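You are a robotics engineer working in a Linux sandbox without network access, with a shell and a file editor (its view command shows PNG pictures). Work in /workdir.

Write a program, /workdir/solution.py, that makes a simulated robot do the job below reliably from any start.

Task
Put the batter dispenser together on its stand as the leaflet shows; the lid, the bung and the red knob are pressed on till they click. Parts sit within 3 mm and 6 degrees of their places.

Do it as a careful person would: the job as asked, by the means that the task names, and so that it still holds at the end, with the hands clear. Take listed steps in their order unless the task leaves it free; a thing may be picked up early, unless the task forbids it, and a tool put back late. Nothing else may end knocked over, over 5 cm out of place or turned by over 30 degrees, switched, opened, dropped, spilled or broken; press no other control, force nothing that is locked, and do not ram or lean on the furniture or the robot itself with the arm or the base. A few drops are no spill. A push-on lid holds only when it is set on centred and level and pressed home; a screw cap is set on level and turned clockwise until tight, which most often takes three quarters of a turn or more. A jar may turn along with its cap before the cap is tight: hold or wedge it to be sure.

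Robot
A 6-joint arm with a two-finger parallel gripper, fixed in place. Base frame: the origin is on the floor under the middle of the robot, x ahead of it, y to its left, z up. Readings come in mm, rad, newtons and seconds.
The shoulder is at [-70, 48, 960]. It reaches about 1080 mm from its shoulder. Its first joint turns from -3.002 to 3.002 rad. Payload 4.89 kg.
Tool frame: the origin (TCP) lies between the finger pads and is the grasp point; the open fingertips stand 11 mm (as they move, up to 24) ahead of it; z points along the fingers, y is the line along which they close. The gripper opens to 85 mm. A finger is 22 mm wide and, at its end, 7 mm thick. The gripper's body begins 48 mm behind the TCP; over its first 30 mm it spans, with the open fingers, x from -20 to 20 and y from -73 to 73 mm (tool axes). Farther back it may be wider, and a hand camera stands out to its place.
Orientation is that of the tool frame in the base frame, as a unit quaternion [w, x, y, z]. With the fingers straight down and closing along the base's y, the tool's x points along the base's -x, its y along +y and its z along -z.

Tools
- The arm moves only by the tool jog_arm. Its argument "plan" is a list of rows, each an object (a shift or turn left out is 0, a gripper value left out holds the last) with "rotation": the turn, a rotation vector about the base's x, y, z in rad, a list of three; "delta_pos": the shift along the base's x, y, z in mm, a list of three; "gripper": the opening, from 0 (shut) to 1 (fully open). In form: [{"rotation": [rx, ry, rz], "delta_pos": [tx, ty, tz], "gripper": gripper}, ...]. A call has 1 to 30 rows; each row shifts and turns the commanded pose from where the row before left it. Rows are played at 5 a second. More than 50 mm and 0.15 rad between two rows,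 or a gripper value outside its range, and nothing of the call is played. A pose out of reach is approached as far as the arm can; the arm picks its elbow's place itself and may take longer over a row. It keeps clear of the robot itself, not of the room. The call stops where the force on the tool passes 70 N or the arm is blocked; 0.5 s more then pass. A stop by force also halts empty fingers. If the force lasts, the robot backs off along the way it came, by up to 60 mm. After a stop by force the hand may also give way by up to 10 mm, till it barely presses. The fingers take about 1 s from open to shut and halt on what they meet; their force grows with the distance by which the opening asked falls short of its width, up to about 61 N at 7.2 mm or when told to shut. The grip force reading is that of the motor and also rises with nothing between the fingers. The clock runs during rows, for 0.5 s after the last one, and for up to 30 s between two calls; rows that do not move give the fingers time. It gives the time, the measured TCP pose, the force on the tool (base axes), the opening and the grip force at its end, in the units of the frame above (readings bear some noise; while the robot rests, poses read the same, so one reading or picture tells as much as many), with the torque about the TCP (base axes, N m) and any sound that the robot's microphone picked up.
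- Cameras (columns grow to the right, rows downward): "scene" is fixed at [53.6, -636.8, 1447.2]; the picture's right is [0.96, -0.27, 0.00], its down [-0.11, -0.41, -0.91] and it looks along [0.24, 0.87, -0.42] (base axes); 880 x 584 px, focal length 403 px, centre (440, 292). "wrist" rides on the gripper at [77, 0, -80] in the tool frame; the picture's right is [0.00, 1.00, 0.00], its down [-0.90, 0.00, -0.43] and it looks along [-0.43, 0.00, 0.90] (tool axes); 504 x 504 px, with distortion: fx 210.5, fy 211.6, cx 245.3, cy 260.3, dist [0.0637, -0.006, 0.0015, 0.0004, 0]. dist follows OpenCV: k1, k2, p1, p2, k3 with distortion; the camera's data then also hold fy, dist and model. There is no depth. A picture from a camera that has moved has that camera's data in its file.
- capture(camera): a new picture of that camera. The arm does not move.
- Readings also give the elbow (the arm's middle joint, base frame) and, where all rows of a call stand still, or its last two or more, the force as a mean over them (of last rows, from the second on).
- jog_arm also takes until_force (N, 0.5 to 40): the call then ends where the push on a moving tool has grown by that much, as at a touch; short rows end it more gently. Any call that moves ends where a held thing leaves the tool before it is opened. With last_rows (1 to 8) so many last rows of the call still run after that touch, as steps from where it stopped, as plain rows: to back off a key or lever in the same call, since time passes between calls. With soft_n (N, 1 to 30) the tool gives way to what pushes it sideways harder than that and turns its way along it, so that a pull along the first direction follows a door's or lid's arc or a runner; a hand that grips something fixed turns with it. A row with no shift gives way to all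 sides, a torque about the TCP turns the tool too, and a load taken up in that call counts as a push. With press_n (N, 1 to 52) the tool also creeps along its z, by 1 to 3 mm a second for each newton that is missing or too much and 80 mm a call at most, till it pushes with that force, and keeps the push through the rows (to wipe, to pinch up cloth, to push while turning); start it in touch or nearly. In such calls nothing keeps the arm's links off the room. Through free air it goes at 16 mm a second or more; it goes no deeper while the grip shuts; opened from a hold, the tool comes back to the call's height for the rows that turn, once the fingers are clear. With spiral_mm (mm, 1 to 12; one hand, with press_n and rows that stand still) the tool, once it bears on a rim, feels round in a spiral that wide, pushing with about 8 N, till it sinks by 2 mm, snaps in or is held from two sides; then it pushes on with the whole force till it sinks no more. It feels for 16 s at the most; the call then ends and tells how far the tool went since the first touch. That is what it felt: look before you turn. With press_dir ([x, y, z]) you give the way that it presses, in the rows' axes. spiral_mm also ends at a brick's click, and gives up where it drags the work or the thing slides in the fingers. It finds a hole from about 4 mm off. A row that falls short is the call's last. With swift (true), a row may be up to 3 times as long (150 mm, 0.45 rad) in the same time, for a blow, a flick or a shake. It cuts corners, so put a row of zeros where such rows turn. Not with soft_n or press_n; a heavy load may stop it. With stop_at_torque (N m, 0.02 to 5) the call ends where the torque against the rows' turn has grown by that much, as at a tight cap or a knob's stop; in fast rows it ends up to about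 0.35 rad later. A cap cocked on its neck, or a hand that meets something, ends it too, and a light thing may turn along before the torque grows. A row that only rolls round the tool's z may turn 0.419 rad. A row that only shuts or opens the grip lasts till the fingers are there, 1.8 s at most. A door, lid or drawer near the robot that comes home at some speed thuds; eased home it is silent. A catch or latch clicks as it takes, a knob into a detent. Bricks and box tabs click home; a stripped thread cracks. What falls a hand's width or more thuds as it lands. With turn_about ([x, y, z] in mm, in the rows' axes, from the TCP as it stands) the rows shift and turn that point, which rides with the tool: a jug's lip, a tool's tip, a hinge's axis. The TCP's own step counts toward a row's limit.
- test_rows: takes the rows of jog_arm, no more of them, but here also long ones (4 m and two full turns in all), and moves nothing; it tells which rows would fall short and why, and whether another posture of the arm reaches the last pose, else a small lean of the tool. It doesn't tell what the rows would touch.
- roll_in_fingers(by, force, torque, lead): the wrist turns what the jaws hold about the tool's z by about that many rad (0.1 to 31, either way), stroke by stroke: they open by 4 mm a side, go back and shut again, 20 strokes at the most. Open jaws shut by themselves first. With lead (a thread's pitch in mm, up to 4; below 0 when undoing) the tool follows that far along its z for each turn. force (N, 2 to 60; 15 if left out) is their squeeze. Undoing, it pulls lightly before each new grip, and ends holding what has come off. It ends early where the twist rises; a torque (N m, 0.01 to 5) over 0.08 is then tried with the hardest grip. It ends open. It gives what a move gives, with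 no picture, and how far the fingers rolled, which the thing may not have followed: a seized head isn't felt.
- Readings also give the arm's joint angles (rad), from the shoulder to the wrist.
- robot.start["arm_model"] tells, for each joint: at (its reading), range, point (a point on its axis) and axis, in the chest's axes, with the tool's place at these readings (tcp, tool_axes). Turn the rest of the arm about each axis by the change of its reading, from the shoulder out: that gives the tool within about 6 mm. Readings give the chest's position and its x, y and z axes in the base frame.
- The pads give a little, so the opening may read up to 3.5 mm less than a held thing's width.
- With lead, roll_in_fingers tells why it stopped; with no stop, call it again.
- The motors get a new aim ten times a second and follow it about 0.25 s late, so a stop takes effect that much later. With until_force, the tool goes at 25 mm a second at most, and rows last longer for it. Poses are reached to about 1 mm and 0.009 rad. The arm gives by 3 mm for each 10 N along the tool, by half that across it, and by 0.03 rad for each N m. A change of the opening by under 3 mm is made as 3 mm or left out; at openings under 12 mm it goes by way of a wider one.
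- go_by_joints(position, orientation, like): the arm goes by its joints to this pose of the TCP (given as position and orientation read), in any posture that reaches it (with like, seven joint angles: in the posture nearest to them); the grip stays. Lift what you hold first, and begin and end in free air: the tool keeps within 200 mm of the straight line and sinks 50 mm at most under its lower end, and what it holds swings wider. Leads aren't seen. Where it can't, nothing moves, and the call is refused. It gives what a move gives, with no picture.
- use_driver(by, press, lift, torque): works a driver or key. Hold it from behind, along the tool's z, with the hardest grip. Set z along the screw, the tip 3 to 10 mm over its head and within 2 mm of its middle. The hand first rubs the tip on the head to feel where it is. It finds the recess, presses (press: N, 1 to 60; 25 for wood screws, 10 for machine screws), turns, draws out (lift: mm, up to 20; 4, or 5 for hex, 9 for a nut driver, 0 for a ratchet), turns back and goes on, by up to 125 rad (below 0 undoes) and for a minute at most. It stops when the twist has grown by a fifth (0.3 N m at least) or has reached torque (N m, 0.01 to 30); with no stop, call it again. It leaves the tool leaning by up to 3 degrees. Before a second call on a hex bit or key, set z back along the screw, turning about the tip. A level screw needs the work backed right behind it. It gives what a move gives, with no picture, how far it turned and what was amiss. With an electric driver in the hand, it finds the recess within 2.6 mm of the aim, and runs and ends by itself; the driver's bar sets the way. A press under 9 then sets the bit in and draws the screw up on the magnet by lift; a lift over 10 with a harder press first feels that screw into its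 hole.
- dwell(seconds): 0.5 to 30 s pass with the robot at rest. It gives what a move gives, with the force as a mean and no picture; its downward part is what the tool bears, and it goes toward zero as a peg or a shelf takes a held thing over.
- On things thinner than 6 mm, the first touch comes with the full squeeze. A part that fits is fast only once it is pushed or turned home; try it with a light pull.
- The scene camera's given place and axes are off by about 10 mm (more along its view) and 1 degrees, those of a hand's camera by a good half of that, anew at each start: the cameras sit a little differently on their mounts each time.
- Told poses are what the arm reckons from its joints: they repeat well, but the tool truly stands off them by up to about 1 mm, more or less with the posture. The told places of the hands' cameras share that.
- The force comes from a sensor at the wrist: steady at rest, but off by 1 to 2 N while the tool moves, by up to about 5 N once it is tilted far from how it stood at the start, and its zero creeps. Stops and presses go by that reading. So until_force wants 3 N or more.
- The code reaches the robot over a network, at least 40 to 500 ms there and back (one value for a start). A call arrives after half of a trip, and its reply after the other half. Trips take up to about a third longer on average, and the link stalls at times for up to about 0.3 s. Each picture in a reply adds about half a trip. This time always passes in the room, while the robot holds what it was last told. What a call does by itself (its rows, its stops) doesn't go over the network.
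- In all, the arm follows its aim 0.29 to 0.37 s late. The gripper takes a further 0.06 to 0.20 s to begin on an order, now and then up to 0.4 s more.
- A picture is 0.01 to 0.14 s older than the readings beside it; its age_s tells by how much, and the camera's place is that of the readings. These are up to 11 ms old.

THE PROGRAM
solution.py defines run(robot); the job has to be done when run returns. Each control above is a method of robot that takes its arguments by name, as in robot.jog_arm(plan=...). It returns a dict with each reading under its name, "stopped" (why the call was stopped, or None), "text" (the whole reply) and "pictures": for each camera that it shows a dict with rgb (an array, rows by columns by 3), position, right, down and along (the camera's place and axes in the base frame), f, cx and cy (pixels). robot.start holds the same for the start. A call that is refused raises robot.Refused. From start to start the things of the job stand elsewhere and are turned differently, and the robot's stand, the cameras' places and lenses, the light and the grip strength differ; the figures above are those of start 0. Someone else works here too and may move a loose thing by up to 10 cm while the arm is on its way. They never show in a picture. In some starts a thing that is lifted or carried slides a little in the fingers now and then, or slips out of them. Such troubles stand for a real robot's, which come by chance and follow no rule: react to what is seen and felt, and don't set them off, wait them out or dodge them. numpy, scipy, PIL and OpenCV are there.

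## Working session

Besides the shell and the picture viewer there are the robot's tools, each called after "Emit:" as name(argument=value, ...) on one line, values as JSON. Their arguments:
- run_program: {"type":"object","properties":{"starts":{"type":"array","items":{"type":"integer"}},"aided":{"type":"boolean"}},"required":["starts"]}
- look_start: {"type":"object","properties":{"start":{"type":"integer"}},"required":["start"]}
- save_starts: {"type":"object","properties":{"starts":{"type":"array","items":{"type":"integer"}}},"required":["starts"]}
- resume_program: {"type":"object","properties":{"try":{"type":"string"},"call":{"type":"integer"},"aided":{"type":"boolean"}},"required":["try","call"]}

Start 0 reads:
time: 0.0
position: [98.2, 492.1, 1013.4]
orientation: [0.0, 0.0, 1.0, 0.0]
wrist_force: [0.0, 0.0, 0.0]
ft_torque: [0.0, 0.0, 0.0]
finger_gap: 85.2
gripper_force: 0.0
joint angles: [1.218, 0.012, 0.0, 1.895, 1.908, 1.571, 1.218]
elbow: [55.0, 7.0, 1385.1]
chest position: [-0.0, 0.2, 960.0]
chest axes: [[1.0, 0.0, 0.0], [0.0, 1.0, 0.0], [0.0, 0.0, 1.0]]
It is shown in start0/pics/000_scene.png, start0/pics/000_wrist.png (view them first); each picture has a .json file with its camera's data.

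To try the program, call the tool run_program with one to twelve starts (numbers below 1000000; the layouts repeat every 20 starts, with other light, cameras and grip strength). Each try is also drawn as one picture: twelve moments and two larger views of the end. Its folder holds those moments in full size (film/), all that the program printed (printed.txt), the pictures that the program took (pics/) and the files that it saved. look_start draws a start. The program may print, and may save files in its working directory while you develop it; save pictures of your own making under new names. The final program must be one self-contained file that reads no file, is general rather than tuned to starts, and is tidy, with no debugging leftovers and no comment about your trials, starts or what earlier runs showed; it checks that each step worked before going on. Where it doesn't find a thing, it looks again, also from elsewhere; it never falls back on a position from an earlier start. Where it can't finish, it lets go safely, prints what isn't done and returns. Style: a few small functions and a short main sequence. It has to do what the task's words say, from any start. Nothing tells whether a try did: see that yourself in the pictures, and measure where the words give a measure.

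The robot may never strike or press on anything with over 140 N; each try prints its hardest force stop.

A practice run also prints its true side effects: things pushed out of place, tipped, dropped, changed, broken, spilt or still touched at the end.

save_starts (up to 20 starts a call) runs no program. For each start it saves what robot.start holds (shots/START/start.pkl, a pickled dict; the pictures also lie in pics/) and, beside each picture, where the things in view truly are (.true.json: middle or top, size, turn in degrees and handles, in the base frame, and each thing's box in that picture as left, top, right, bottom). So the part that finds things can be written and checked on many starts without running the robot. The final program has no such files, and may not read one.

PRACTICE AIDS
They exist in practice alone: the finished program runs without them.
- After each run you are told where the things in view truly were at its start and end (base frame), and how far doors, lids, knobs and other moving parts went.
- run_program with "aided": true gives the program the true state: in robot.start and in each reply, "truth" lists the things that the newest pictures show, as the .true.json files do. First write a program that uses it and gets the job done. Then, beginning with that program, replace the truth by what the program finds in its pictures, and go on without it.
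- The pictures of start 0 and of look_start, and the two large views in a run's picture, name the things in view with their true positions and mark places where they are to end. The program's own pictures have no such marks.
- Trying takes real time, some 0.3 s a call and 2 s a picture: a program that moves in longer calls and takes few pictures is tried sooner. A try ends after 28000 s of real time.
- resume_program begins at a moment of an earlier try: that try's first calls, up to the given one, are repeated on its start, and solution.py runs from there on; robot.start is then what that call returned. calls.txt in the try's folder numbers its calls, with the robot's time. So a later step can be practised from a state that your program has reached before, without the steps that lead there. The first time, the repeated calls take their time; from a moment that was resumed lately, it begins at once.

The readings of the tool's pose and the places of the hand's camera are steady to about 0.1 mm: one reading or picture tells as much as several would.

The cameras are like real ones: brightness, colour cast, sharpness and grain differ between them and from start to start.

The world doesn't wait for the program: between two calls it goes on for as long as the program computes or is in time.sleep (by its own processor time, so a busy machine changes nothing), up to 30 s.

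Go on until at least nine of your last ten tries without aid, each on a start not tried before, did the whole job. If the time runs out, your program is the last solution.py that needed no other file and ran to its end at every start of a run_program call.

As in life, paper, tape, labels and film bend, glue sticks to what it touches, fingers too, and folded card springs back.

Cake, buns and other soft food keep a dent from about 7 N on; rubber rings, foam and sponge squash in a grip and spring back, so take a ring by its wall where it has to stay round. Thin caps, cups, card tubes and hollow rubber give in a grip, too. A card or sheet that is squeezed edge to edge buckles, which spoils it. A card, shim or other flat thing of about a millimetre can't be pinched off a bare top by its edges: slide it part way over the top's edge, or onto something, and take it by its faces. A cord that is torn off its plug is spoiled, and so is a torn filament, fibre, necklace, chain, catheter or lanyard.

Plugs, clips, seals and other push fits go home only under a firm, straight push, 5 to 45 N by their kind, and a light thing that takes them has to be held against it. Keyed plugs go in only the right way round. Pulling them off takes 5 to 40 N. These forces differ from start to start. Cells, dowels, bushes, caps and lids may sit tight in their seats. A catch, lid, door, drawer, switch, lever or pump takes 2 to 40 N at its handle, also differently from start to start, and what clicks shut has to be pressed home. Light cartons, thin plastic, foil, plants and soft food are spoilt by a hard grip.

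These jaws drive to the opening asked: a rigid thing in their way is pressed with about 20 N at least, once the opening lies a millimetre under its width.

```bash
cd /workdir; ls -laR . | head -50; cat start0/pics/*.json; nproc; python3 -c "import cv2, scipy, numpy; print(cv2.__version__, scipy.__version__, numpy.__version__)"; pip list 2>/dev/null
```

```text
.:
total 16
drwxr-xr-x  4 agent agent 4096 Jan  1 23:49 .
drwxr-xr-x 22 root  root  4096 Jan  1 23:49 ..
drwxr-xr-x  2 agent agent 4096 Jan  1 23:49 pics
drwxr-xr-x  3 agent agent 4096 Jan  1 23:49 start0

./pics:
total 8
drwxr-xr-x 2 agent agent 4096 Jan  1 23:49 .
drwxr-xr-x 4 agent agent 4096 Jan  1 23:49 ..

./start0:
total 12
drwxr-xr-x 3 agent agent 4096 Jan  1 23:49 .
drwxr-xr-x 4 agent agent 4096 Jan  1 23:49 ..
drwxr-xr-x 2 agent agent 4096 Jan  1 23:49 pics

./start0/pics:
total 1152
drwxr-xr-x 2 agent agent   4096 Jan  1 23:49 .
drwxr-xr-x 3 agent agent   4096 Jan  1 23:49 ..
-rw-r--r-- 1 agent agent    196 Jan  1  1970 000_scene.json
-rw-r--r-- 1 agent agent 780100 Jan  1  1970 000_scene.png
-rw-r--r-- 1 agent agent    271 Jan  1  1970 000_wrist.json
-rw-r--r-- 1 agent agent 379067 Jan  1  1970 000_wrist.png
{"position": [53.6, -636.8, 1447.2], "right": [0.9637, -0.2671, 0.0], "down": [-0.1126, -0.4064, -0.9067], "along": [0.2422, 0.8738, -0.4217], "f": 402.9, "cx": 440.0, "cy": 292.0, "age_s": 0.127}{"position": [21.0, 491.5, 1093.5], "right": [0.0012, 1.0, -0.0011], "down": [0.9026, -0.0006, 0.4305], "along": [0.4305, -0.0014, -0.9026], "f": 210.5, "cx": 245.3, "cy": 260.3, "fy": 211.6, "dist": [0.0637, -0.006, 0.0015, 0.0004, 0], "model": "radial", "age_s": 0.135}2
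4.12.0 1.16.1 2.3.5
```

View /workdir/start0/pics/000_scene.png

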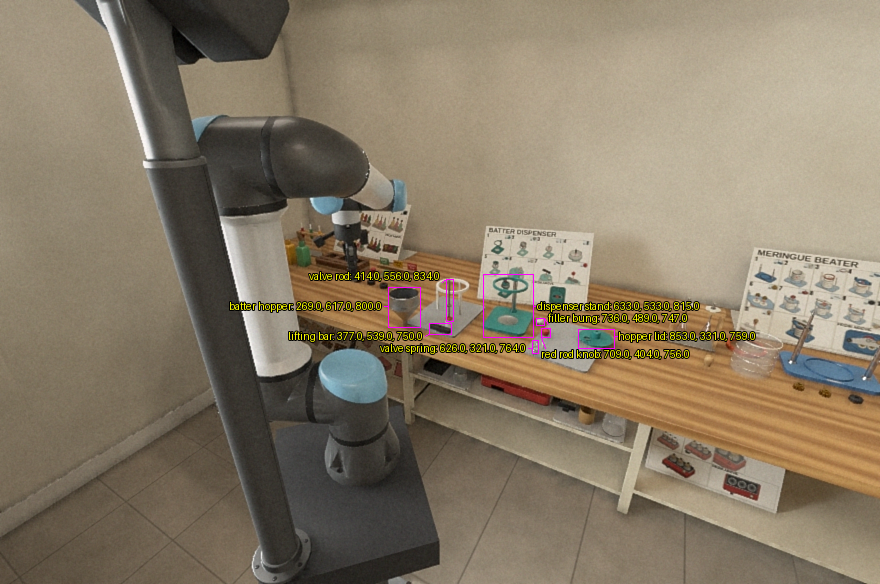

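View /workdir/start0/pics/000_wrist.png

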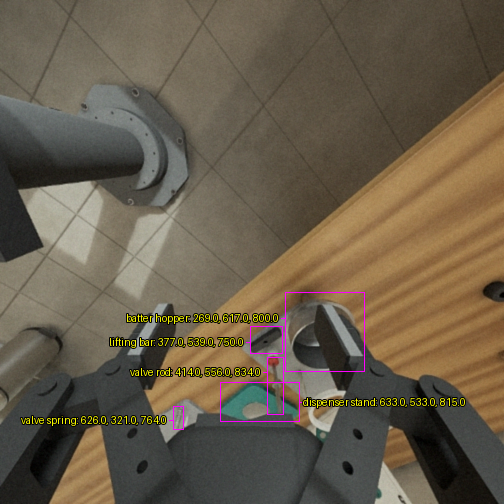

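Emit:
save_starts(starts=[0,1,2,3,4,5,6,7,8,9,10,11,12,13,14,15,16,17,18,19])

```text
shots/0: start.pkl, pics/000_scene.true.json, pics/000_wrist.true.json
shots/1: start.pkl, pics/000_scene.true.json, pics/000_wrist.true.json
shots/2: start.pkl, pics/000_scene.true.json, pics/000_wrist.true.json
shots/3: start.pkl, pics/000_scene.true.json, pics/000_wrist.true.json
shots/4: start.pkl, pics/000_scene.true.json, pics/000_wrist.true.json
shots/5: start.pkl, pics/000_scene.true.json, pics/000_wrist.true.json
shots/6: start.pkl, pics/000_scene.true.json, pics/000_wrist.true.json
shots/7: start.pkl, pics/000_scene.true.json, pics/000_wrist.true.json
shots/8: start.pkl, pics/000_scene.true.json, pics/000_wrist.true.json
shots/9: start.pkl, pics/000_scene.true.json, pics/000_wrist.true.json
shots/10: start.pkl, pics/000_scene.true.json, pics/000_wrist.true.json
shots/11: start.pkl, pics/000_scene.true.json, pics/000_wrist.true.json
shots/12: start.pkl, pics/000_scene.true.json, pics/000_wrist.true.json
shots/13: start.pkl, pics/000_scene.true.json, pics/000_wrist.true.json
shots/14: start.pkl, pics/000_scene.true.json, pics/000_wrist.true.json
shots/15: start.pkl, pics/000_scene.true.json, pics/000_wrist.true.json
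shots/16: start.pkl, pics/000_scene.true.json, pics/000_wrist.true.json
shots/17: start.pkl, pics/000_scene.true.json, pics/000_wrist.true.json
shots/18: start.pkl, pics/000_scene.true.json, pics/000_wrist.true.json
shots/19: start.pkl, pics/000_scene.true.json, pics/000_wrist.true.json
```

```bash
cd /workdir; ls -R shots | head -30; cat shots/0/pics/*.true.json
```

```text
shots:
0
1
10
11
12
13
14
15
16
17
18
19
2
3
4
5
6
7
8
9

shots/0:
pics
start.pkl

shots/0/pics:
000_scene.json
000_scene.png
000_scene.true.json
{"time_s": 0.0, "things": [{"name": "dispenser stand", "centre": [633.0, 533.0, 815.0], "size": [150.0, 176.0, 160.0], "yaw": -40.0, "tilt": 0, "foot_top_z": [735.0, 895.0], "box": [483, 274, 533, 337]}, {"name": "batter hopper", "centre": [269.0, 617.0, 800.0], "size": [114.0, 114.0, 130.0], "yaw": 134.0, "tilt": 0, "foot_top_z": [735.0, 865.0], "box": [388, 287, 420, 327]}, {"name": "valve rod", "centre": [414.0, 556.0, 834.0], "size": [26.0, 26.0, 182.0], "yaw": -46.0, "tilt": 0, "foot_top_z": [743.0, 925.0], "box": [446, 279, 453, 321]}, {"name": "valve spring", "centre": [626.0, 321.0, 764.0], "size": [16.0, 16.0, 43.0], "yaw": 150.0, "tilt": 0, "foot_top_z": [743.0, 786.0], "box": [532, 340, 538, 353]}, {"name": "lifting bar", "centre": [377.0, 539.0, 750.0], "size": [84.0, 20.0, 14.0], "yaw": -48.0, "tilt": 0, "foot_top_z": [743.0, 757.0], "box": [429, 323, 451, 334]}, {"name": "hopper lid", "centre": [853.0, 331.0, 759.0], "size": [112.0, 112.0, 33.0], "yaw": -180.0, "tilt": 0, "foot_top_z": [743.0, 776.0], "box": [578, 329, 614, 348]}, {"name": "filler bung", "centre": [736.0, 489.0, 747.0], "size": [27.0, 27.0, 24.0], "yaw": -132.0, "tilt": 111, "foot_top_z": [725.0, 768.0], "box": [536, 318, 544, 325]}, {"name": "red rod knob", "centre": [709.0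, 404.0, 756.0], "size": [29.0, 29.0, 27.0], "yaw": -162.0, "tilt": 0, "foot_top_z": [743.0, 770.0], "box": [541, 328, 550, 337]}]}{"time_s": 0.0, "things": [{"name": "dispenser stand", "centre": [633.0, 533.0, 815.0], "size": [150.0, 176.0, 160.0], "yaw": -40.0, "tilt": 0, "foot_top_z": [735.0, 895.0], "box": [220, 382, 299, 421]}, {"name": "batter hopper", "centre": [269.0, 617.0, 800.0], "size": [114.0, 114.0, 130.0], "yaw": 134.0, "tilt": 0, "foot_top_z": [735.0, 865.0], "box": [285, 292, 364, 371]}, {"name": "valve rod", "centre": [414.0, 556.0, 834.0], "size": [26.0, 26.0, 182.0], "yaw": -46.0, "tilt": 0, "foot_top_z": [743.0, 925.0], "box": [267, 357, 283, 414]}, {"name": "valve spring", "centre": [626.0, 321.0, 764.0], "size": [16.0, 16.0, 43.0], "yaw": 150.0, "tilt": 0, "foot_top_z": [743.0, 786.0], "box": [173, 406, 183, 429]}, {"name": "lifting bar", "centre": [377.0, 539.0, 750.0], "size": [84.0, 20.0, 14.0], "yaw": -48.0, "tilt": 0, "foot_top_z": [743.0, 757.0], "box": [250, 326, 282, 353]}, {"name": "hopper lid", "centre": [853.0, 331.0, 759.0], "size": [112.0, 112.0, 33.0], "yaw": -180.0, "tilt": 0, "foot_top_z": [743.0, 776.0]}, {"name": "filler bung", "centre": [736.0, 489.0, 747.0], "size": [27.0, 27.0, 24.0], "yaw": -132.0, "tilt": 111, "foot_top_z": [725.0, 768.0]}, {"name": "red rod knob", "centre": [709.0, 404.0, 756.0], "size": [29.0, 29.0, 27.0], "yaw": -162.0, "tilt": 0, "foot_top_z": [743.0, 770.0]}]}
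```

```bash
cd /workdir; mkdir -p tmp; cat > tmp/a.py <<'E'
import json,pickle,cv2,numpy as np
for s in range(20):
    t=json.load(open(f'shots/{s}/pics/000_scene.true.json'))
    st=pickle.load(open(f'shots/{s}/start.pkl','rb'))
    print(s, st['position'], st['orientation'], st['pictures']['scene']['position'], st['pictures']['scene']['f'], st.get('chest position'))
    for o in t['things']:
        print('    ',o['name'].ljust(16),o['centre'],o['size'],o['yaw'],o['tilt'],o['foot_top_z'])
print({k:(v if k!='pictures' else {c:{a:(b if a!='rgb' else b.shape) for a,b in p.items()} for c,p in v.items()}) for k,v in st.items()})
E
python3 tmp/a.py
```

```text
0 [98.2, 492.1, 1013.4] [0.0, 0.0, 1.0, 0.0] [  53.6 -636.8 1447.2] 402.9 [-0.0, 0.2, 960.0]
     dispenser stand  [633.0, 533.0, 815.0] [150.0, 176.0, 160.0] -40.0 0 [735.0, 895.0]
     batter hopper    [269.0, 617.0, 800.0] [114.0, 114.0, 130.0] 134.0 0 [735.0, 865.0]
     valve rod        [414.0, 556.0, 834.0] [26.0, 26.0, 182.0] -46.0 0 [743.0, 925.0]
     valve spring     [626.0, 321.0, 764.0] [16.0, 16.0, 43.0] 150.0 0 [743.0, 786.0]
     lifting bar      [377.0, 539.0, 750.0] [84.0, 20.0, 14.0] -48.0 0 [743.0, 757.0]
     hopper lid       [853.0, 331.0, 759.0] [112.0, 112.0, 33.0] -180.0 0 [743.0, 776.0]
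     filler bung      [736.0, 489.0, 747.0] [27.0, 27.0, 24.0] -132.0 111 [725.0, 768.0]
     red rod knob     [709.0, 404.0, 756.0] [29.0, 29.0, 27.0] -162.0 0 [743.0, 770.0]
1 [74.9, 616.4, 1034.6] [0.0, 0.0, 1.0, 0.001] [ 399.  -635.  1452.7] 341.9 [-0.1, -0.0, 959.9]
     dispenser stand  [465.0, 618.0, 815.0] [150.0, 176.0, 160.0] -38.0 0 [735.0, 895.0]
     batter hopper    [262.0, 781.0, 814.0] [114.0, 114.0, 130.0] -38.0 0 [749.0, 879.0]
     valve rod        [230.0, 648.0, 834.0] [26.0, 26.0, 182.0] -38.0 0 [743.0, 925.0]
     valve spring     [534.0, 484.0, 764.0] [16.0, 16.0, 43.0] 42.0 0 [743.0, 786.0]
     lifting bar      [240.0, 579.0, 749.0] [84.0, 20.0, 14.0] -118.0 14 [734.0, 764.0]
     hopper lid       [683.0, 432.0, 759.0] [112.0, 112.0, 33.0] 1.0 0 [743.0, 776.0]
     filler bung      [457.0, 333.0, 747.0] [27.0, 27.0, 24.0] 16.0 111 [727.0, 766.0]
     red rod knob     [593.0, 339.0, 756.0] [29.0, 29.0, 27.0] 74.0 0 [743.0, 770.0]
     grey prep board  [236.0, 738.0, 789.0] [200.0, 260.0, 108.0] -38.0 0 [735.0, 843.0]
2 [442.6, 298.3, 1008.2] [-0.001, 0.0, 1.0, 0.0] [  56.6  501.2 1440.1] 402.2 [0.0, -0.1, 960.3]
     dispenser stand  [447.0, 551.0, 815.0] [150.0, 176.0, 160.0] -45.0 0 [735.0, 895.0]
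     batter hopper    [245.0, 710.0, 814.0] [114.0, 114.0, 130.0] -30.0 0 [749.0, 879.0]
     valve rod        [230.0, 574.0, 834.0] [26.0, 26.0, 182.0] -30.0 0 [743.0, 925.0]
     valve spring     [534.0, 185.0, 743.0] [16.0, 16.0, 43.0] 152.0 90 [733.0, 752.0]
     lifting bar      [148.0, 592.0, 750.0] [84.0, 20.0, 14.0] 27.0 0 [743.0, 757.0]
     hopper lid       [647.0, 380.0, 759.0] [112.0, 112.0, 33.0] 116.0 0 [743.0, 776.0]
     filler bung      [497.0, 387.0, 755.0] [27.0, 27.0, 24.0] -89.0 0 [743.0, 767.0]
     red rod knob     [522.0, 500.0, 749.0] [29.0, 29.0, 27.0] 133.0 137 [728.0, 770.0]
     grey prep board  [573.0, 358.0, 749.0] [200.0, 260.0, 29.0] -46.0 0 [735.0, 764.0]
3 [522.6, 82.2, 1067.5] [0.0, 0.0, 1.0, 0.0] [  53.9  641.1 1443. ] 323.1 [0.0, -0.1, 960.1]
     dispenser stand  [581.0, 535.0, 815.0] [150.0, 176.0, 160.0] 121.0 0 [735.0, 895.0]
     batter hopper    [429.0, 711.0, 814.0] [114.0, 114.0, 130.0] -42.0 0 [749.0, 879.0]
     valve rod        [387.0, 581.0, 834.0] [26.0, 26.0, 182.0] -42.0 0 [743.0, 925.0]
     valve spring     [619.0, 266.0, 764.0] [16.0, 16.0, 43.0] -5.0 0 [743.0, 786.0]
     lifting bar      [379.0, 642.0, 750.0] [84.0, 20.0, 14.0] -41.0 0 [743.0, 757.0]
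     hopper lid       [781.0, 319.0, 759.0] [112.0, 112.0, 33.0] 100.0 0 [743.0, 776.0]
     filler bung      [686.0, 250.0, 755.0] [27.0, 27.0, 24.0] -49.0 0 [743.0, 767.0]
     red rod knob     [592.0, 334.0, 756.0] [29.0, 29.0, 27.0] -76.0 0 [743.0, 770.0]
4 [344.5, 317.7, 1087.7] [0.0, 0.0, 1.0, 0.0] [  61.  -485.2 1294.3] 350.2 [0.2, 0.1, 960.0]
     dispenser stand  [573.0, 500.0, 815.0] [150.0, 176.0, 160.0] -40.0 0 [735.0, 895.0]
     batter hopper    [439.0, 659.0, 814.0] [114.0, 114.0, 130.0] -44.0 0 [749.0, 879.0]
     valve rod        [392.0, 530.0, 834.0] [26.0, 26.0, 182.0] -44.0 0 [743.0, 925.0]
     valve spring     [682.0, 436.0, 743.0] [16.0, 16.0, 43.0] 45.0 90 [733.0, 752.0]
     lifting bar      [516.0, 607.0, 750.0] [84.0, 20.0, 14.0] -124.0 0 [743.0, 757.0]
     hopper lid       [713.0, 282.0, 759.0] [112.0, 112.0, 33.0] 148.0 0 [743.0, 776.0]
     filler bung      [597.0, 235.0, 755.0] [27.0, 27.0, 24.0] 112.0 0 [743.0, 767.0]
     red rod knob     [683.0, 156.0, 756.0] [29.0, 29.0, 27.0] 14.0 0 [743.0, 770.0]
5 [27.9, 520.4, 1062.9] [0.0, 0.0, 1.0, 0.0] [ 398.6 -485.8 1448.7] 383.6 [-0.1, -0.1, 960.0]
     dispenser stand  [568.0, 490.0, 815.0] [150.0, 176.0, 160.0] -53.0 0 [735.0, 895.0]
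     batter hopper    [409.0, 639.0, 814.0] [114.0, 114.0, 130.0] -42.0 0 [749.0, 879.0]
     valve rod        [365.0, 509.0, 834.0] [26.0, 26.0, 182.0] -42.0 0 [743.0, 925.0]
     valve spring     [707.0, 364.0, 764.0] [16.0, 16.0, 43.0] -167.0 0 [743.0, 786.0]
     lifting bar      [294.0, 568.0, 750.0] [84.0, 20.0, 14.0] 28.0 0 [743.0, 757.0]
     hopper lid       [831.0, 257.0, 758.0] [112.0, 112.0, 33.0] -163.0 8 [731.0, 786.0]
     filler bung      [636.0, 211.0, 755.0] [27.0, 27.0, 24.0] -143.0 0 [743.0, 767.0]
     red rod knob     [577.0, 383.0, 750.0] [29.0, 29.0, 27.0] 109.0 114 [729.0, 771.0]
6 [519.3, 51.1, 1100.8] [0.0, 0.0, 1.0, 0.0] [ 403.3 -636.9 1288.1] 404.9 [-0.1, -0.2, 959.9]
     dispenser stand  [542.0, 515.0, 815.0] [150.0, 176.0, 160.0] 140.0 0 [735.0, 895.0]
     batter hopper    [392.0, 668.0, 814.0] [114.0, 114.0, 130.0] -48.0 0 [749.0, 879.0]
     valve rod        [335.0, 544.0, 834.0] [26.0, 26.0, 182.0] -48.0 0 [743.0, 925.0]
     valve spring     [598.0, 383.0, 764.0] [16.0, 16.0, 43.0] 32.0 0 [743.0, 786.0]
     lifting bar      [254.0, 587.0, 750.0] [84.0, 20.0, 14.0] 93.0 0 [743.0, 757.0]
     hopper lid       [680.0, 330.0, 759.0] [112.0, 112.0, 33.0] 143.0 0 [743.0, 776.0]
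     filler bung      [593.0, 175.0, 747.0] [27.0, 27.0, 24.0] -20.0 111 [725.0, 768.0]
     red rod knob     [568.0, 258.0, 756.0] [29.0, 29.0, 27.0] 67.0 0 [743.0, 770.0]
7 [24.7, 456.3, 1091.2] [0.001, 0.0, 1.0, 0.0] [ 222.8 -640.  1442.6] 336.0 [0.0, -0.1, 960.1]
     dispenser stand  [591.0, 522.0, 815.0] [150.0, 176.0, 160.0] -47.0 0 [735.0, 895.0]
     batter hopper    [440.0, 704.0, 814.0] [114.0, 114.0, 130.0] -51.0 0 [749.0, 879.0]
     valve rod        [378.0, 582.0, 834.0] [26.0, 26.0, 182.0] -51.0 0 [743.0, 925.0]
     valve spring     [679.0, 223.0, 764.0] [16.0, 16.0, 43.0] -121.0 0 [743.0, 786.0]
     lifting bar      [247.0, 670.0, 750.0] [84.0, 20.0, 14.0] -58.0 12 [734.0, 765.0]
     hopper lid       [754.0, 425.0, 759.0] [112.0, 112.0, 33.0] -90.0 0 [743.0, 776.0]
     filler bung      [585.0, 351.0, 755.0] [27.0, 27.0, 24.0] 99.0 0 [743.0, 767.0]
     red rod knob     [853.0, 251.0, 749.0] [29.0, 29.0, 27.0] -108.0 78 [727.0, 772.0]
8 [457.2, 196.6, 1088.0] [0.0, -0.001, 1.0, 0.0] [ 226.8 -639.  1285.6] 394.2 [0.1, 0.1, 960.2]
     dispenser stand  [475.0, 577.0, 815.0] [150.0, 176.0, 160.0] -52.0 0 [735.0, 895.0]
     batter hopper    [322.0, 753.0, 814.0] [114.0, 114.0, 130.0] -45.0 0 [749.0, 879.0]
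     valve rod        [272.0, 626.0, 834.0] [26.0, 26.0, 182.0] -45.0 0 [743.0, 925.0]
     valve spring     [579.0, 346.0, 764.0] [16.0, 16.0, 43.0] -92.0 0 [743.0, 786.0]
     lifting bar      [347.0, 618.0, 746.0] [84.0, 20.0, 14.0] -135.0 31 [735.0, 757.0]
     hopper lid       [725.0, 384.0, 759.0] [112.0, 112.0, 33.0] -167.0 0 [743.0, 776.0]
     filler bung      [611.0, 274.0, 755.0] [27.0, 27.0, 24.0] 143.0 0 [743.0, 767.0]
     red rod knob     [549.0, 299.0, 756.0] [29.0, 29.0, 27.0] -172.0 0 [743.0, 770.0]
     grey prep board  [624.0, 407.0, 749.0] [200.0, 260.0, 29.0] -50.0 0 [735.0, 764.0]
9 [556.2, 68.8, 1004.6] [-0.001, 0.0, 1.0, 0.0] [  59.8  502.8 1442.5] 363.9 [0.3, 0.0, 960.2]
     dispenser stand  [525.0, 527.0, 815.0] [150.0, 176.0, 160.0] -46.0 0 [735.0, 895.0]
     batter hopper    [392.0, 684.0, 814.0] [114.0, 114.0, 130.0] -43.0 0 [749.0, 879.0]
     valve rod        [347.0, 555.0, 834.0] [26.0, 26.0, 182.0] -43.0 0 [743.0, 925.0]
     valve spring     [705.0, 271.0, 764.0] [16.0, 16.0, 43.0] 13.0 0 [743.0, 786.0]
     lifting bar      [226.0, 612.0, 750.0] [84.0, 20.0, 14.0] -1.0 0 [743.0, 757.0]
     hopper lid       [657.0, 429.0, 759.0] [112.0, 112.0, 33.0] -39.0 0 [743.0, 776.0]
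     filler bung      [645.0, 184.0, 755.0] [27.0, 27.0, 24.0] 80.0 0 [743.0, 767.0]
     red rod knob     [773.0, 230.0, 749.0] [29.0, 29.0, 27.0] 177.0 138 [726.0, 773.0]
     grey prep board  [670.0, 326.0, 749.0] [200.0, 260.0, 29.0] -38.0 0 [735.0, 764.0]
10 [-121.4, 484.1, 1063.6] [-0.001, 0.0, 1.0, -0.001] [ 395.8  645.3 1439.9] 352.3 [-0.0, -0.0, 959.9]
     dispenser stand  [429.0, 625.0, 815.0] [150.0, 176.0, 160.0] -41.0 0 [735.0, 895.0]
     batter hopper    [151.0, 748.0, 808.0] [114.0, 114.0, 130.0] 168.0 0 [743.0, 873.0]
     valve rod        [261.0, 679.0, 834.0] [26.0, 26.0, 182.0] -43.0 0 [743.0, 925.0]
     valve spring     [625.0, 561.0, 764.0] [16.0, 16.0, 43.0] -60.0 0 [743.0, 786.0]
     lifting bar      [264.0, 897.0, 750.0] [84.0, 20.0, 14.0] -139.0 0 [743.0, 757.0]
     hopper lid       [669.0, 373.0, 758.0] [112.0, 112.0, 33.0] 104.0 8 [731.0, 786.0]
     filler bung      [515.0, 380.0, 755.0] [27.0, 27.0, 24.0] 171.0 0 [743.0, 767.0]
     red rod knob     [513.0, 578.0, 749.0] [29.0, 29.0, 27.0] 92.0 180 [735.0, 762.0]
11 [526.2, 235.3, 1040.3] [-0.001, 0.0, 1.0, 0.0] [ 396.6 -635.9 1290.6] 403.6 [0.1, -0.1, 960.1]
     dispenser stand  [513.0, 486.0, 815.0] [150.0, 176.0, 160.0] -130.0 0 [735.0, 895.0]
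     batter hopper    [330.0, 637.0, 814.0] [114.0, 114.0, 130.0] -39.0 0 [749.0, 879.0]
     valve rod        [295.0, 505.0, 834.0] [26.0, 26.0, 182.0] -39.0 0 [743.0, 925.0]
     valve spring     [588.0, 337.0, 764.0] [16.0, 16.0, 43.0] 123.0 0 [743.0, 786.0]
     lifting bar      [178.0, 560.0, 750.0] [84.0, 20.0, 14.0] -76.0 0 [743.0, 757.0]
     hopper lid       [720.0, 234.0, 759.0] [112.0, 112.0, 33.0] -47.0 0 [743.0, 776.0]
     filler bung      [656.0, 299.0, 755.0] [27.0, 27.0, 24.0] 105.0 0 [743.0, 767.0]
     red rod knob     [622.0, 375.0, 756.0] [29.0, 29.0, 27.0] 116.0 0 [743.0, 770.0]
     grey prep board  [635.0, 281.0, 749.0] [200.0, 260.0, 29.0] -44.0 0 [735.0, 764.0]
12 [546.2, 132.9, 1005.4] [0.001, 0.001, 1.0, 0.0] [  60.8  649.3 1283.1] 374.0 [-0.1, -0.1, 960.1]
     dispenser stand  [489.0, 679.0, 815.0] [150.0, 176.0, 160.0] -47.0 0 [735.0, 895.0]
     batter hopper    [333.0, 814.0, 814.0] [114.0, 114.0, 130.0] -46.0 0 [749.0, 879.0]
     valve rod        [282.0, 688.0, 834.0] [26.0, 26.0, 182.0] -46.0 0 [743.0, 925.0]
     valve spring     [480.0, 464.0, 764.0] [16.0, 16.0, 43.0] 124.0 0 [743.0, 786.0]
     lifting bar      [224.0, 658.0, 748.0] [84.0, 20.0, 14.0] 163.0 15 [734.0, 763.0]
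     hopper lid       [617.0, 530.0, 759.0] [112.0, 112.0, 33.0] -25.0 0 [743.0, 776.0]
     filler bung      [642.0, 397.0, 755.0] [27.0, 27.0, 24.0] -116.0 0 [743.0, 767.0]
     red rod knob     [541.0, 357.0, 756.0] [29.0, 29.0, 27.0] 65.0 0 [743.0, 770.0]
     grey prep board  [603.0, 462.0, 749.0] [200.0, 260.0, 29.0] -52.0 0 [735.0, 764.0]
13 [322.9, 403.7, 1000.7] [0.0, -0.001, 1.0, 0.0] [  55.3 -486.8 1288.6] 398.8 [-0.0, 0.1, 960.3]
     dispenser stand  [499.0, 621.0, 815.0] [150.0, 176.0, 160.0] -46.0 0 [735.0, 895.0]
     batter hopper    [348.0, 782.0, 814.0] [114.0, 114.0, 130.0] -41.0 0 [749.0, 879.0]
     valve rod        [307.0, 652.0, 834.0] [26.0, 26.0, 182.0] -41.0 0 [743.0, 925.0]
     valve spring     [538.0, 465.0, 764.0] [16.0, 16.0, 43.0] -54.0 0 [743.0, 786.0]
     lifting bar      [249.0, 683.0, 750.0] [84.0, 20.0, 14.0] 14.0 0 [743.0, 757.0]
     hopper lid       [725.0, 442.0, 759.0] [112.0, 112.0, 33.0] -51.0 0 [743.0, 776.0]
     filler bung      [579.0, 386.0, 755.0] [27.0, 27.0, 24.0] -49.0 0 [743.0, 767.0]
     red rod knob     [714.0, 277.0, 749.0] [29.0, 29.0, 27.0] -178.0 99 [730.0, 768.0]
     grey prep board  [641.0, 441.0, 749.0] [200.0, 260.0, 29.0] -43.0 0 [735.0, 764.0]
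     grey prep board  [319.0, 741.0, 789.0] [200.0, 260.0, 108.0] -41.0 0 [735.0, 843.0]
14 [500.9, 205.1, 1081.4] [0.0, 0.0, 1.0, 0.0] [  60.   494.2 1283.9] 406.9 [0.0, -0.0, 960.1]
     dispenser stand  [528.0, 435.0, 815.0] [150.0, 176.0, 160.0] -51.0 0 [735.0, 895.0]
     batter hopper    [392.0, 612.0, 814.0] [114.0, 114.0, 130.0] -45.0 0 [749.0, 879.0]
     valve rod        [343.0, 484.0, 834.0] [26.0, 26.0, 182.0] -45.0 0 [743.0, 925.0]
     valve spring     [678.0, 167.0, 764.0] [16.0, 16.0, 43.0] -106.0 0 [743.0, 786.0]
     lifting bar      [414.0, 489.0, 750.0] [84.0, 20.0, 14.0] 60.0 0 [743.0, 757.0]
     hopper lid       [798.0, 246.0, 759.0] [112.0, 112.0, 33.0] -97.0 0 [743.0, 776.0]
     filler bung      [559.0, 246.0, 755.0] [27.0, 27.0, 24.0] 111.0 0 [743.0, 767.0]
     red rod knob     [559.0, 288.0, 748.0] [29.0, 29.0, 27.0] 155.0 0 [735.0, 762.0]
     grey prep board  [706.0, 247.0, 749.0] [200.0, 260.0, 29.0] -48.0 0 [735.0, 764.0]
15 [519.4, 210.5, 1024.4] [0.0, 0.001, 1.0, 0.0] [ 392.6 -640.4 1284.6] 329.6 [0.1, 0.0, 960.1]
     dispenser stand  [506.0, 629.0, 815.0] [150.0, 176.0, 160.0] -50.0 0 [735.0, 895.0]
     batter hopper    [328.0, 797.0, 814.0] [114.0, 114.0, 130.0] -33.0 0 [749.0, 879.0]
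     valve rod        [306.0, 663.0, 834.0] [26.0, 26.0, 182.0] -33.0 0 [743.0, 925.0]
     valve spring     [596.0, 318.0, 764.0] [16.0, 16.0, 43.0] -32.0 0 [743.0, 786.0]
     lifting bar      [196.0, 696.0, 750.0] [84.0, 20.0, 14.0] 57.0 0 [743.0, 757.0]
     hopper lid       [665.0, 493.0, 759.0] [112.0, 112.0, 33.0] 126.0 0 [743.0, 776.0]
     filler bung      [744.0, 391.0, 755.0] [27.0, 27.0, 24.0] -177.0 0 [743.0, 767.0]
     red rod knob     [479.0, 311.0, 749.0] [29.0, 29.0, 27.0] 116.0 99 [727.0, 771.0]
     grey prep board  [644.0, 429.0, 749.0] [200.0, 260.0, 29.0] -44.0 0 [735.0, 764.0]
16 [-0.7, 580.8, 1051.3] [0.0, 0.0, 1.0, 0.0] [  47.  -636.6 1448.2] 428.2 [-0.2, -0.0, 959.9]
     dispenser stand  [513.0, 558.0, 815.0] [150.0, 176.0, 160.0] -46.0 0 [735.0, 895.0]
     batter hopper    [344.0, 692.0, 814.0] [114.0, 114.0, 130.0] -48.0 0 [749.0, 879.0]
     valve rod        [288.0, 567.0, 834.0] [26.0, 26.0, 182.0] -48.0 0 [743.0, 925.0]
     valve spring     [505.0, 321.0, 764.0] [16.0, 16.0, 43.0] -99.0 0 [743.0, 786.0]
     lifting bar      [234.0, 640.0, 750.0] [84.0, 20.0, 14.0] 22.0 0 [743.0, 757.0]
     hopper lid       [665.0, 454.0, 759.0] [112.0, 112.0, 33.0] -79.0 0 [743.0, 776.0]
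     filler bung      [671.0, 230.0, 748.0] [27.0, 27.0, 24.0] -169.0 3 [734.0, 761.0]
     red rod knob     [573.0, 339.0, 756.0] [29.0, 29.0, 27.0] -36.0 0 [743.0, 770.0]
     grey prep board  [310.0, 655.0, 789.0] [200.0, 260.0, 108.0] -48.0 0 [735.0, 843.0]
17 [14.4, 526.9, 1059.6] [0.0, 0.0, 1.0, 0.0] [ 217.6 -486.5 1447.2] 425.9 [0.0, -0.1, 960.0]
     dispenser stand  [405.0, 569.0, 815.0] [150.0, 176.0, 160.0] -41.0 0 [735.0, 895.0]
     batter hopper    [274.0, 754.0, 814.0] [114.0, 114.0, 130.0] -46.0 0 [749.0, 879.0]
     valve rod        [222.0, 628.0, 834.0] [26.0, 26.0, 182.0] -46.0 0 [743.0, 925.0]
     valve spring     [394.0, 380.0, 764.0] [16.0, 16.0, 43.0] -45.0 0 [743.0, 786.0]
     lifting bar      [101.0, 680.0, 750.0] [84.0, 20.0, 14.0] -18.0 0 [743.0, 757.0]
     hopper lid       [535.0, 473.0, 759.0] [112.0, 112.0, 33.0] 50.0 0 [743.0, 776.0]
     filler bung      [650.0, 320.0, 747.0] [27.0, 27.0, 24.0] 41.0 111 [727.0, 766.0]
     red rod knob     [373.0, 305.0, 749.0] [29.0, 29.0, 27.0] 111.0 180 [735.0, 762.0]
     grey prep board  [242.0, 715.0, 789.0] [200.0, 260.0, 108.0] -46.0 0 [735.0, 843.0]
18 [265.2, 345.4, 1087.3] [0.0, -0.001, 1.0, -0.001] [ 397.5 -639.3 1444.3] 354.6 [0.0, 0.0, 959.9]
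     dispenser stand  [576.0, 534.0, 815.0] [150.0, 176.0, 160.0] -143.0 0 [735.0, 895.0]
     batter hopper    [425.0, 720.0, 814.0] [114.0, 114.0, 130.0] -44.0 0 [749.0, 879.0]
     valve rod        [378.0, 592.0, 834.0] [26.0, 26.0, 182.0] -44.0 0 [743.0, 925.0]
     valve spring     [738.0, 272.0, 764.0] [16.0, 16.0, 43.0] 23.0 0 [743.0, 786.0]
     lifting bar      [252.0, 680.0, 750.0] [84.0, 20.0, 14.0] 160.0 12 [734.0, 765.0]
     hopper lid       [732.0, 426.0, 759.0] [112.0, 112.0, 33.0] 114.0 0 [743.0, 776.0]
     filler bung      [631.0, 291.0, 755.0] [27.0, 27.0, 24.0] -63.0 0 [743.0, 767.0]
     red rod knob     [829.0, 351.0, 756.0] [29.0, 29.0, 27.0] -129.0 0 [743.0, 770.0]
19 [254.3, 354.9, 1016.6] [0.001, -0.001, 1.0, 0.001] [ 403.9 -636.8 1447.3] 449.7 [0.0, -0.1, 960.0]
     dispenser stand  [638.0, 592.0, 815.0] [150.0, 176.0, 160.0] -47.0 0 [735.0, 895.0]
     batter hopper    [482.0, 752.0, 814.0] [114.0, 114.0, 130.0] -48.0 0 [749.0, 879.0]
     valve rod        [426.0, 628.0, 834.0] [26.0, 26.0, 182.0] -48.0 0 [743.0, 925.0]
     valve spring     [792.0, 254.0, 743.0] [16.0, 16.0, 43.0] -127.0 90 [733.0, 752.0]
     lifting bar      [339.0, 667.0, 750.0] [84.0, 20.0, 14.0] -12.0 0 [743.0, 757.0]
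     hopper lid       [831.0, 357.0, 759.0] [112.0, 112.0, 33.0] 117.0 0 [743.0, 776.0]
     filler bung      [622.0, 346.0, 755.0] [27.0, 27.0, 24.0] -11.0 0 [743.0, 767.0]
     red rod knob     [687.0, 294.0, 756.0] [29.0, 29.0, 27.0] -101.0 0 [743.0, 770.0]
{'stopped': None, 'text': 'time: 0.0\nposition: [254.3, 354.9, 1016.6]\norientation: [0.001, -0.001, 1.0, 0.001]\nwrist_force: [0.0, 0.0, 0.0]\nft_torque: [0.0, 0.0, 0.0]\nfinger_gap: 85.3\ngripper_force: 0.0\njoint angles: [0.731, -0.22, 0.0, 2.093, 1.873, 1.571, 0.73]\nelbow: [-13.9, -57.0, 1375.2]\nchest position: [0.0, -0.1, 960.0]\nchest axes: [[1.0, 0.0, 0.0], [0.0, 1.0, 0.0], [0.0, 0.0, 1.0]]', 'time': 0.0, 'position': [254.3, 354.9, 1016.6], 'orientation': [0.001, -0.001, 1.0, 0.001], 'wrist_force': [0.0, 0.0, 0.0], 'ft_torque': [0.0, 0.0, 0.0], 'finger_gap': 85.3, 'gripper_force': 0.0, 'joint angles': [0.731, -0.22, 0.0, 2.093, 1.873, 1.571, 0.73], 'elbow': [-13.9, -57.0, 1375.2], 'chest position': [0.0, -0.1, 960.0], 'chest axes': [[1.0, 0.0, 0.0], [0.0, 1.0, 0.0], [0.0, 0.0, 1.0]], 'pictures': {'scene': {'position': array([ 403.9, -636.8, 1447.3]), 'right': array([ 0.9576, -0.2882,  0.    ]), 'down': array([-0.1183, -0.3929, -0.9119]), 'along': array([ 0.2629,  0.8732, -0.4103]), 'f': 449.7, 'cx': 440.0, 'cy': 292.0, 'age_s': 0.122, 'rgb': (584, 880, 3)}, 'wrist': {'position': array([ 177.3,  354.1, 1096.5]), 'right': array([-2.4e-03,  1.0e+00,  7.0e-04]), 'down': array([0.9024, 0.0019, 0.4309]), 'along': array([ 0.4309,  0.0017, -0.9024]), 'f': 210.5, 'cx': 245.3, 'cy': 260.3, 'fy': 211.6, 'dist': array([ 0.0637, -0.006 ,  0.0015,  0.0004,  0.    ]), 'model': 'radial', 'age_s': 0.109, 'rgb': (504, 504, 3)}}, 'arm_model': {'at': [0.73182, -0.22026, 0.0, 2.09195, 1.87309, 1.57062, 0.73025], 'range': [[-2.96706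, 2.96706], [-1.65806, 1.95477], [0.0, 0.0], [0.03491, 2.86234], [-1.15192, 4.76475], [-2.96706, 2.96706], [-3.05433, 3.05433]], 'point': [[60.0, 0.0, 0.0], [-32.2, 102.7, 0.0], [-32.2, 102.7, 0.0], [-13.8, -56.8, 414.7], [264.8, 193.3, 298.6], [179.9, 287.8, 298.6], [254.4, 354.7, 198.7]], 'axis': [[0.0, 0.0, 1.0], [-0.6682, 0.744, 0.0], [0.0, 0.0, 0.0], [-0.6682, 0.744, 0.0], [0.6682, -0.744, 0.0], [-0.744, -0.6682, -0.0014], [0.001, 0.001, -1.0]], 'slides': [False, False, False, False, False, False, False], 'tcp': [254.5, 354.9, 56.6], 'tool_axes': [[-1.0, -0.0015, -0.001], [-0.0015, 1.0, 0.001], [0.001, 0.001, -1.0]]}}
```

```bash
cd /workdir; cat > tmp/b.py <<'E'
import json,pickle,cv2,numpy as np
ims=[]
for s in range(20):
    t=json.load(open(f'shots/{s}/pics/000_scene.true.json'))
    st=pickle.load(open(f'shots/{s}/start.pkl','rb'))
    im=st['pictures']['scene']['rgb'][:,:,::-1]
    ims.append(cv2.resize(im,(440,292),interpolation=cv2.INTER_AREA))
cv2.imwrite('tmp/all.png',np.vstack([np.hstack(ims[i*4:i*4+4]) for i in range(5)]))
st=pickle.load(open(f'shots/0/start.pkl','rb'))
im=st['pictures']['scene']['rgb'][:,:,::-1]
cv2.imwrite('tmp/z.png',cv2.resize(im[210:390,370:640],None,fx=5,fy=5,interpolation=cv2.INTER_CUBIC))
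E
python3 tmp/b.py
```

```text
(no output)
```

View /workdir/tmp/all.png

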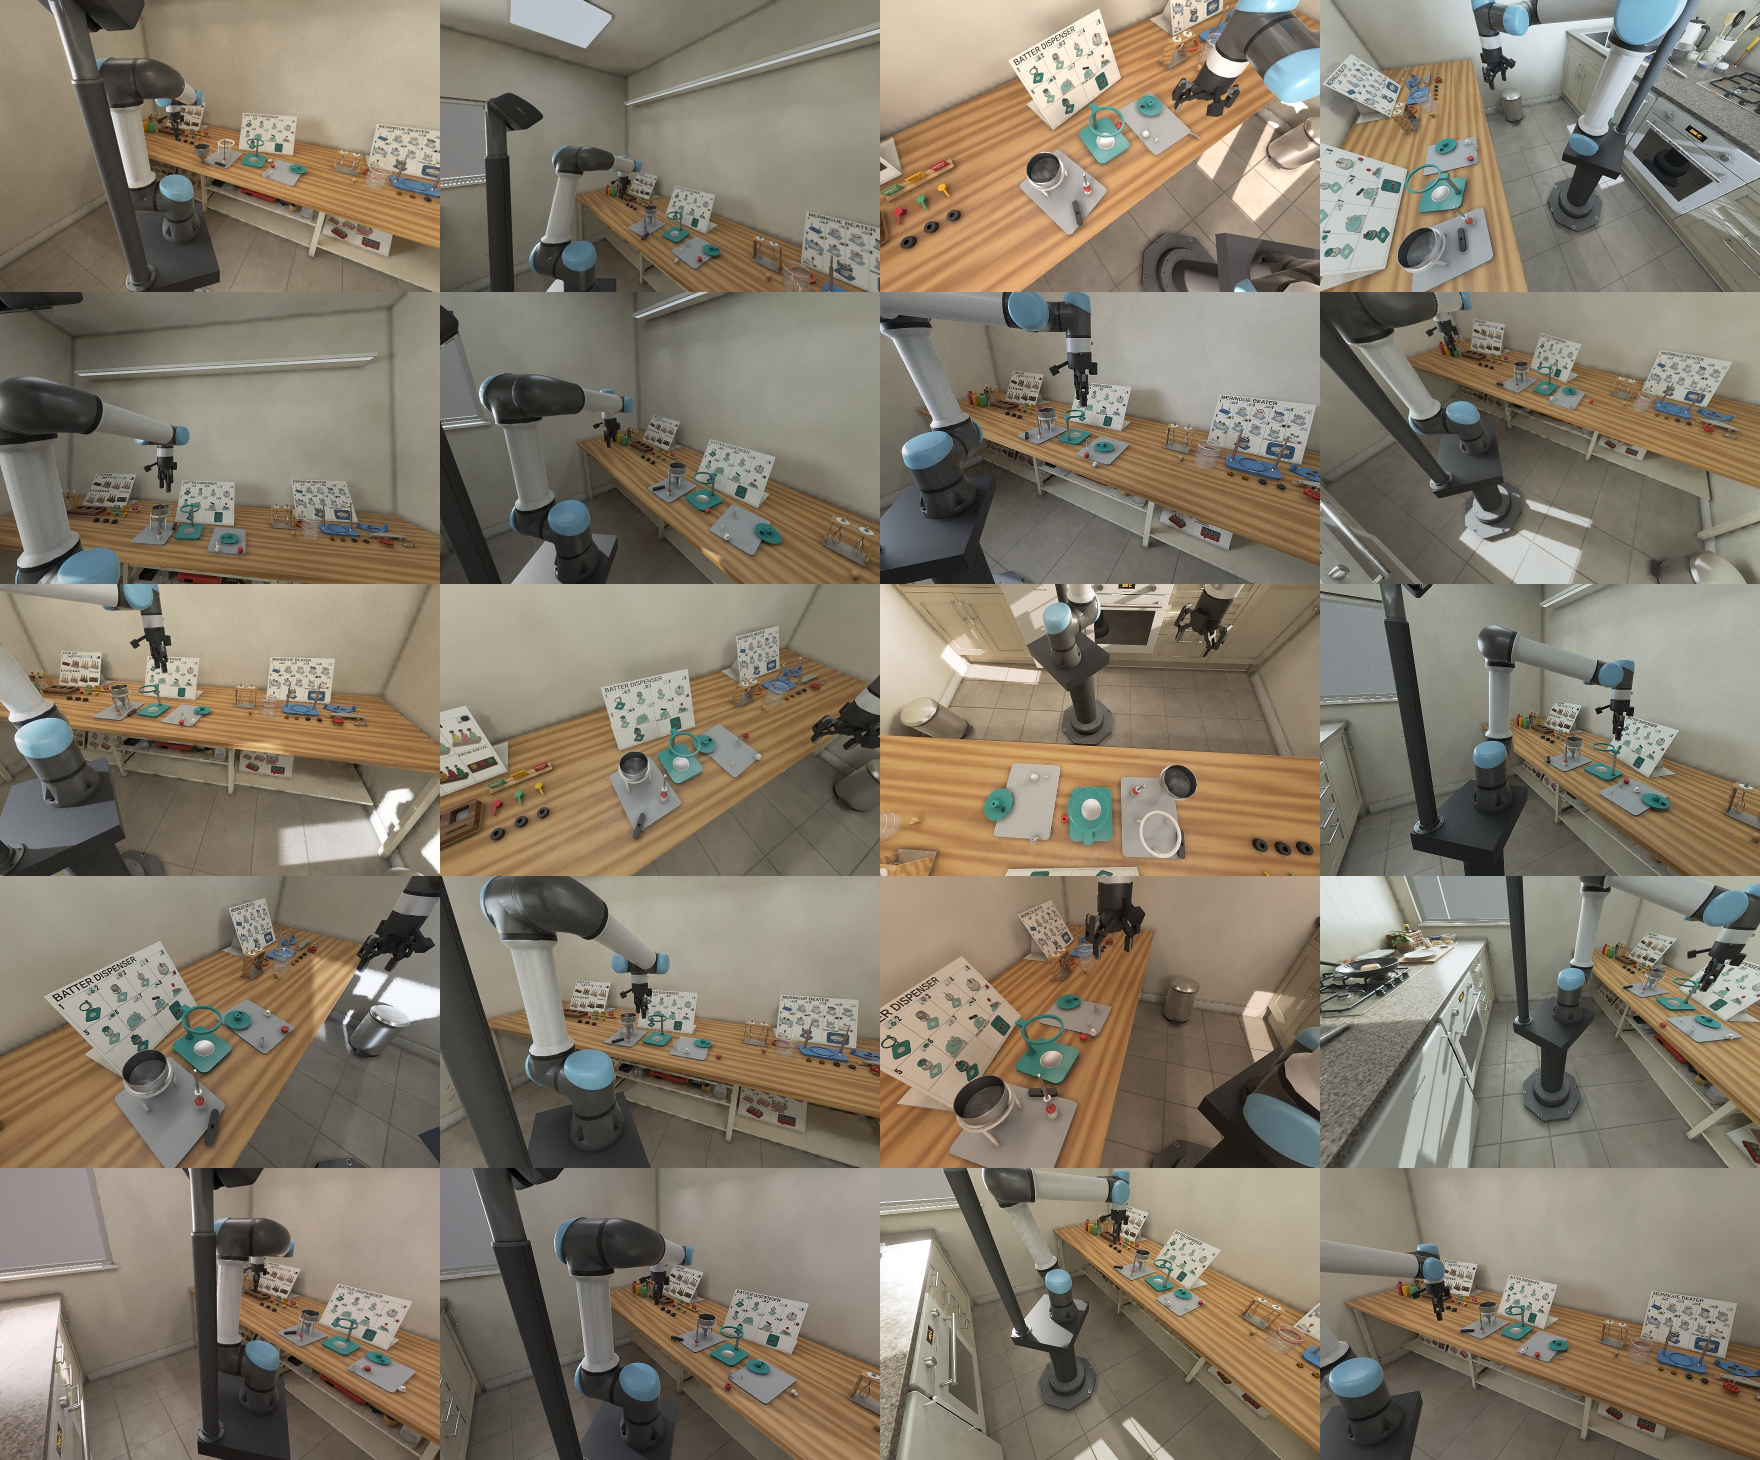

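View /workdir/tmp/z.png

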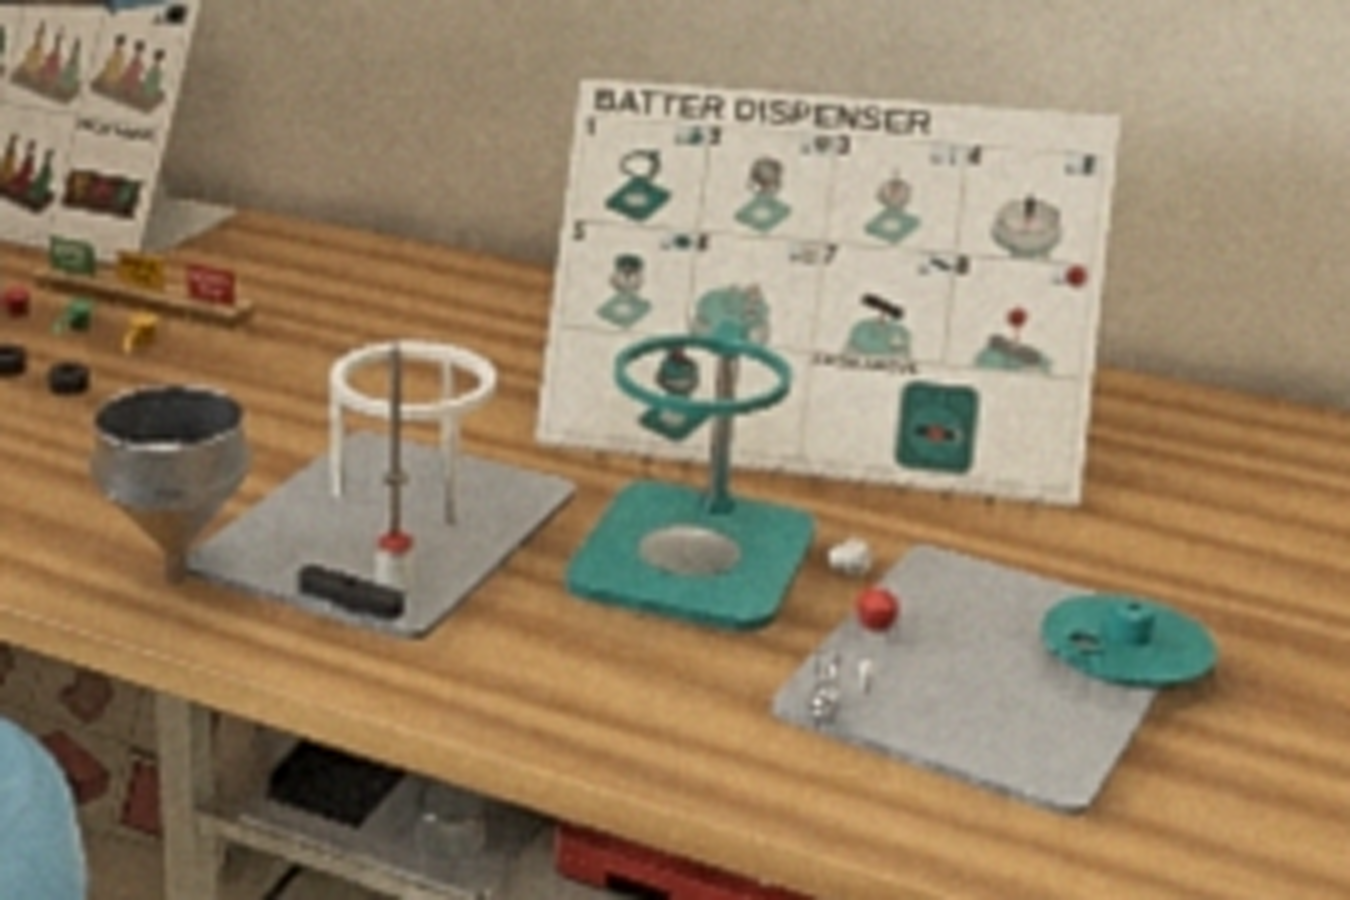

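Emit:
look_start(start=2)

```text
time: 0.0
position: [442.6, 298.3, 1008.2]
orientation: [-0.001, 0.0, 1.0, 0.0]
wrist_force: [0.0, 0.0, 0.0]
ft_torque: [0.0, 0.0, 0.0]
finger_gap: 85.2
gripper_force: 0.0
joint angles: [0.382, -0.003, 0.0, 1.925, 1.92, 1.569, 0.38]
elbow: [56.1, 6.0, 1385.1]
chest position: [0.0, -0.1, 960.3]
chest axes: [[1.0, 0.0, 0.0], [0.0, 1.0, 0.0], [0.0, 0.0, 1.0]]
pictures: runs/002_start2/pics/000_scene.png, runs/002_start2/pics/000_wrist.png
```

```bash
cd /workdir; cat > tmp/b.py <<'E'
import json,pickle,cv2,numpy as np
st=pickle.load(open(f'shots/12/start.pkl','rb'))
im=st['pictures']['scene']['rgb'][:,:,::-1]
cv2.imwrite('tmp/z.png',cv2.resize(im[120:584,70:620],None,fx=3,fy=3,interpolation=cv2.INTER_CUBIC))
print(st['arm_model'])
E
python3 tmp/b.py
```

```text
{'at': [-0.00227, 0.04328, 0.0, 1.8853, 1.92964, 1.5708, -0.00052], 'range': [[-2.96706, 2.96706], [-1.65806, 1.95477], [0.0, 0.0], [0.03491, 2.86234], [-1.15192, 4.76475], [-2.96706, 2.96706], [-3.05433, 3.05433]], 'point': [[60.0, 0.0, 0.0], [60.3, 138.0, 0.0], [60.3, 138.0, 0.0], [78.4, 7.0, 424.6], [445.6, 6.1, 287.4], [445.9, 133.1, 287.4], [546.0, 132.9, 187.5]], 'axis': [[0.0, 0.0, 1.0], [0.0023, 1.0, 0.0], [0.0, 0.0, 0.0], [0.0023, 1.0, 0.0], [-0.0023, -1.0, 0.0], [-1.0, 0.0023, -0.0012], [0.0012, 0.0, -1.0]], 'slides': [False, False, False, False, False, False, False], 'tcp': [546.2, 132.9, 45.4], 'tool_axes': [[-1.0, 0.0018, -0.0012], [0.0018, 1.0, 0.0], [0.0012, 0.0, -1.0]]}
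```

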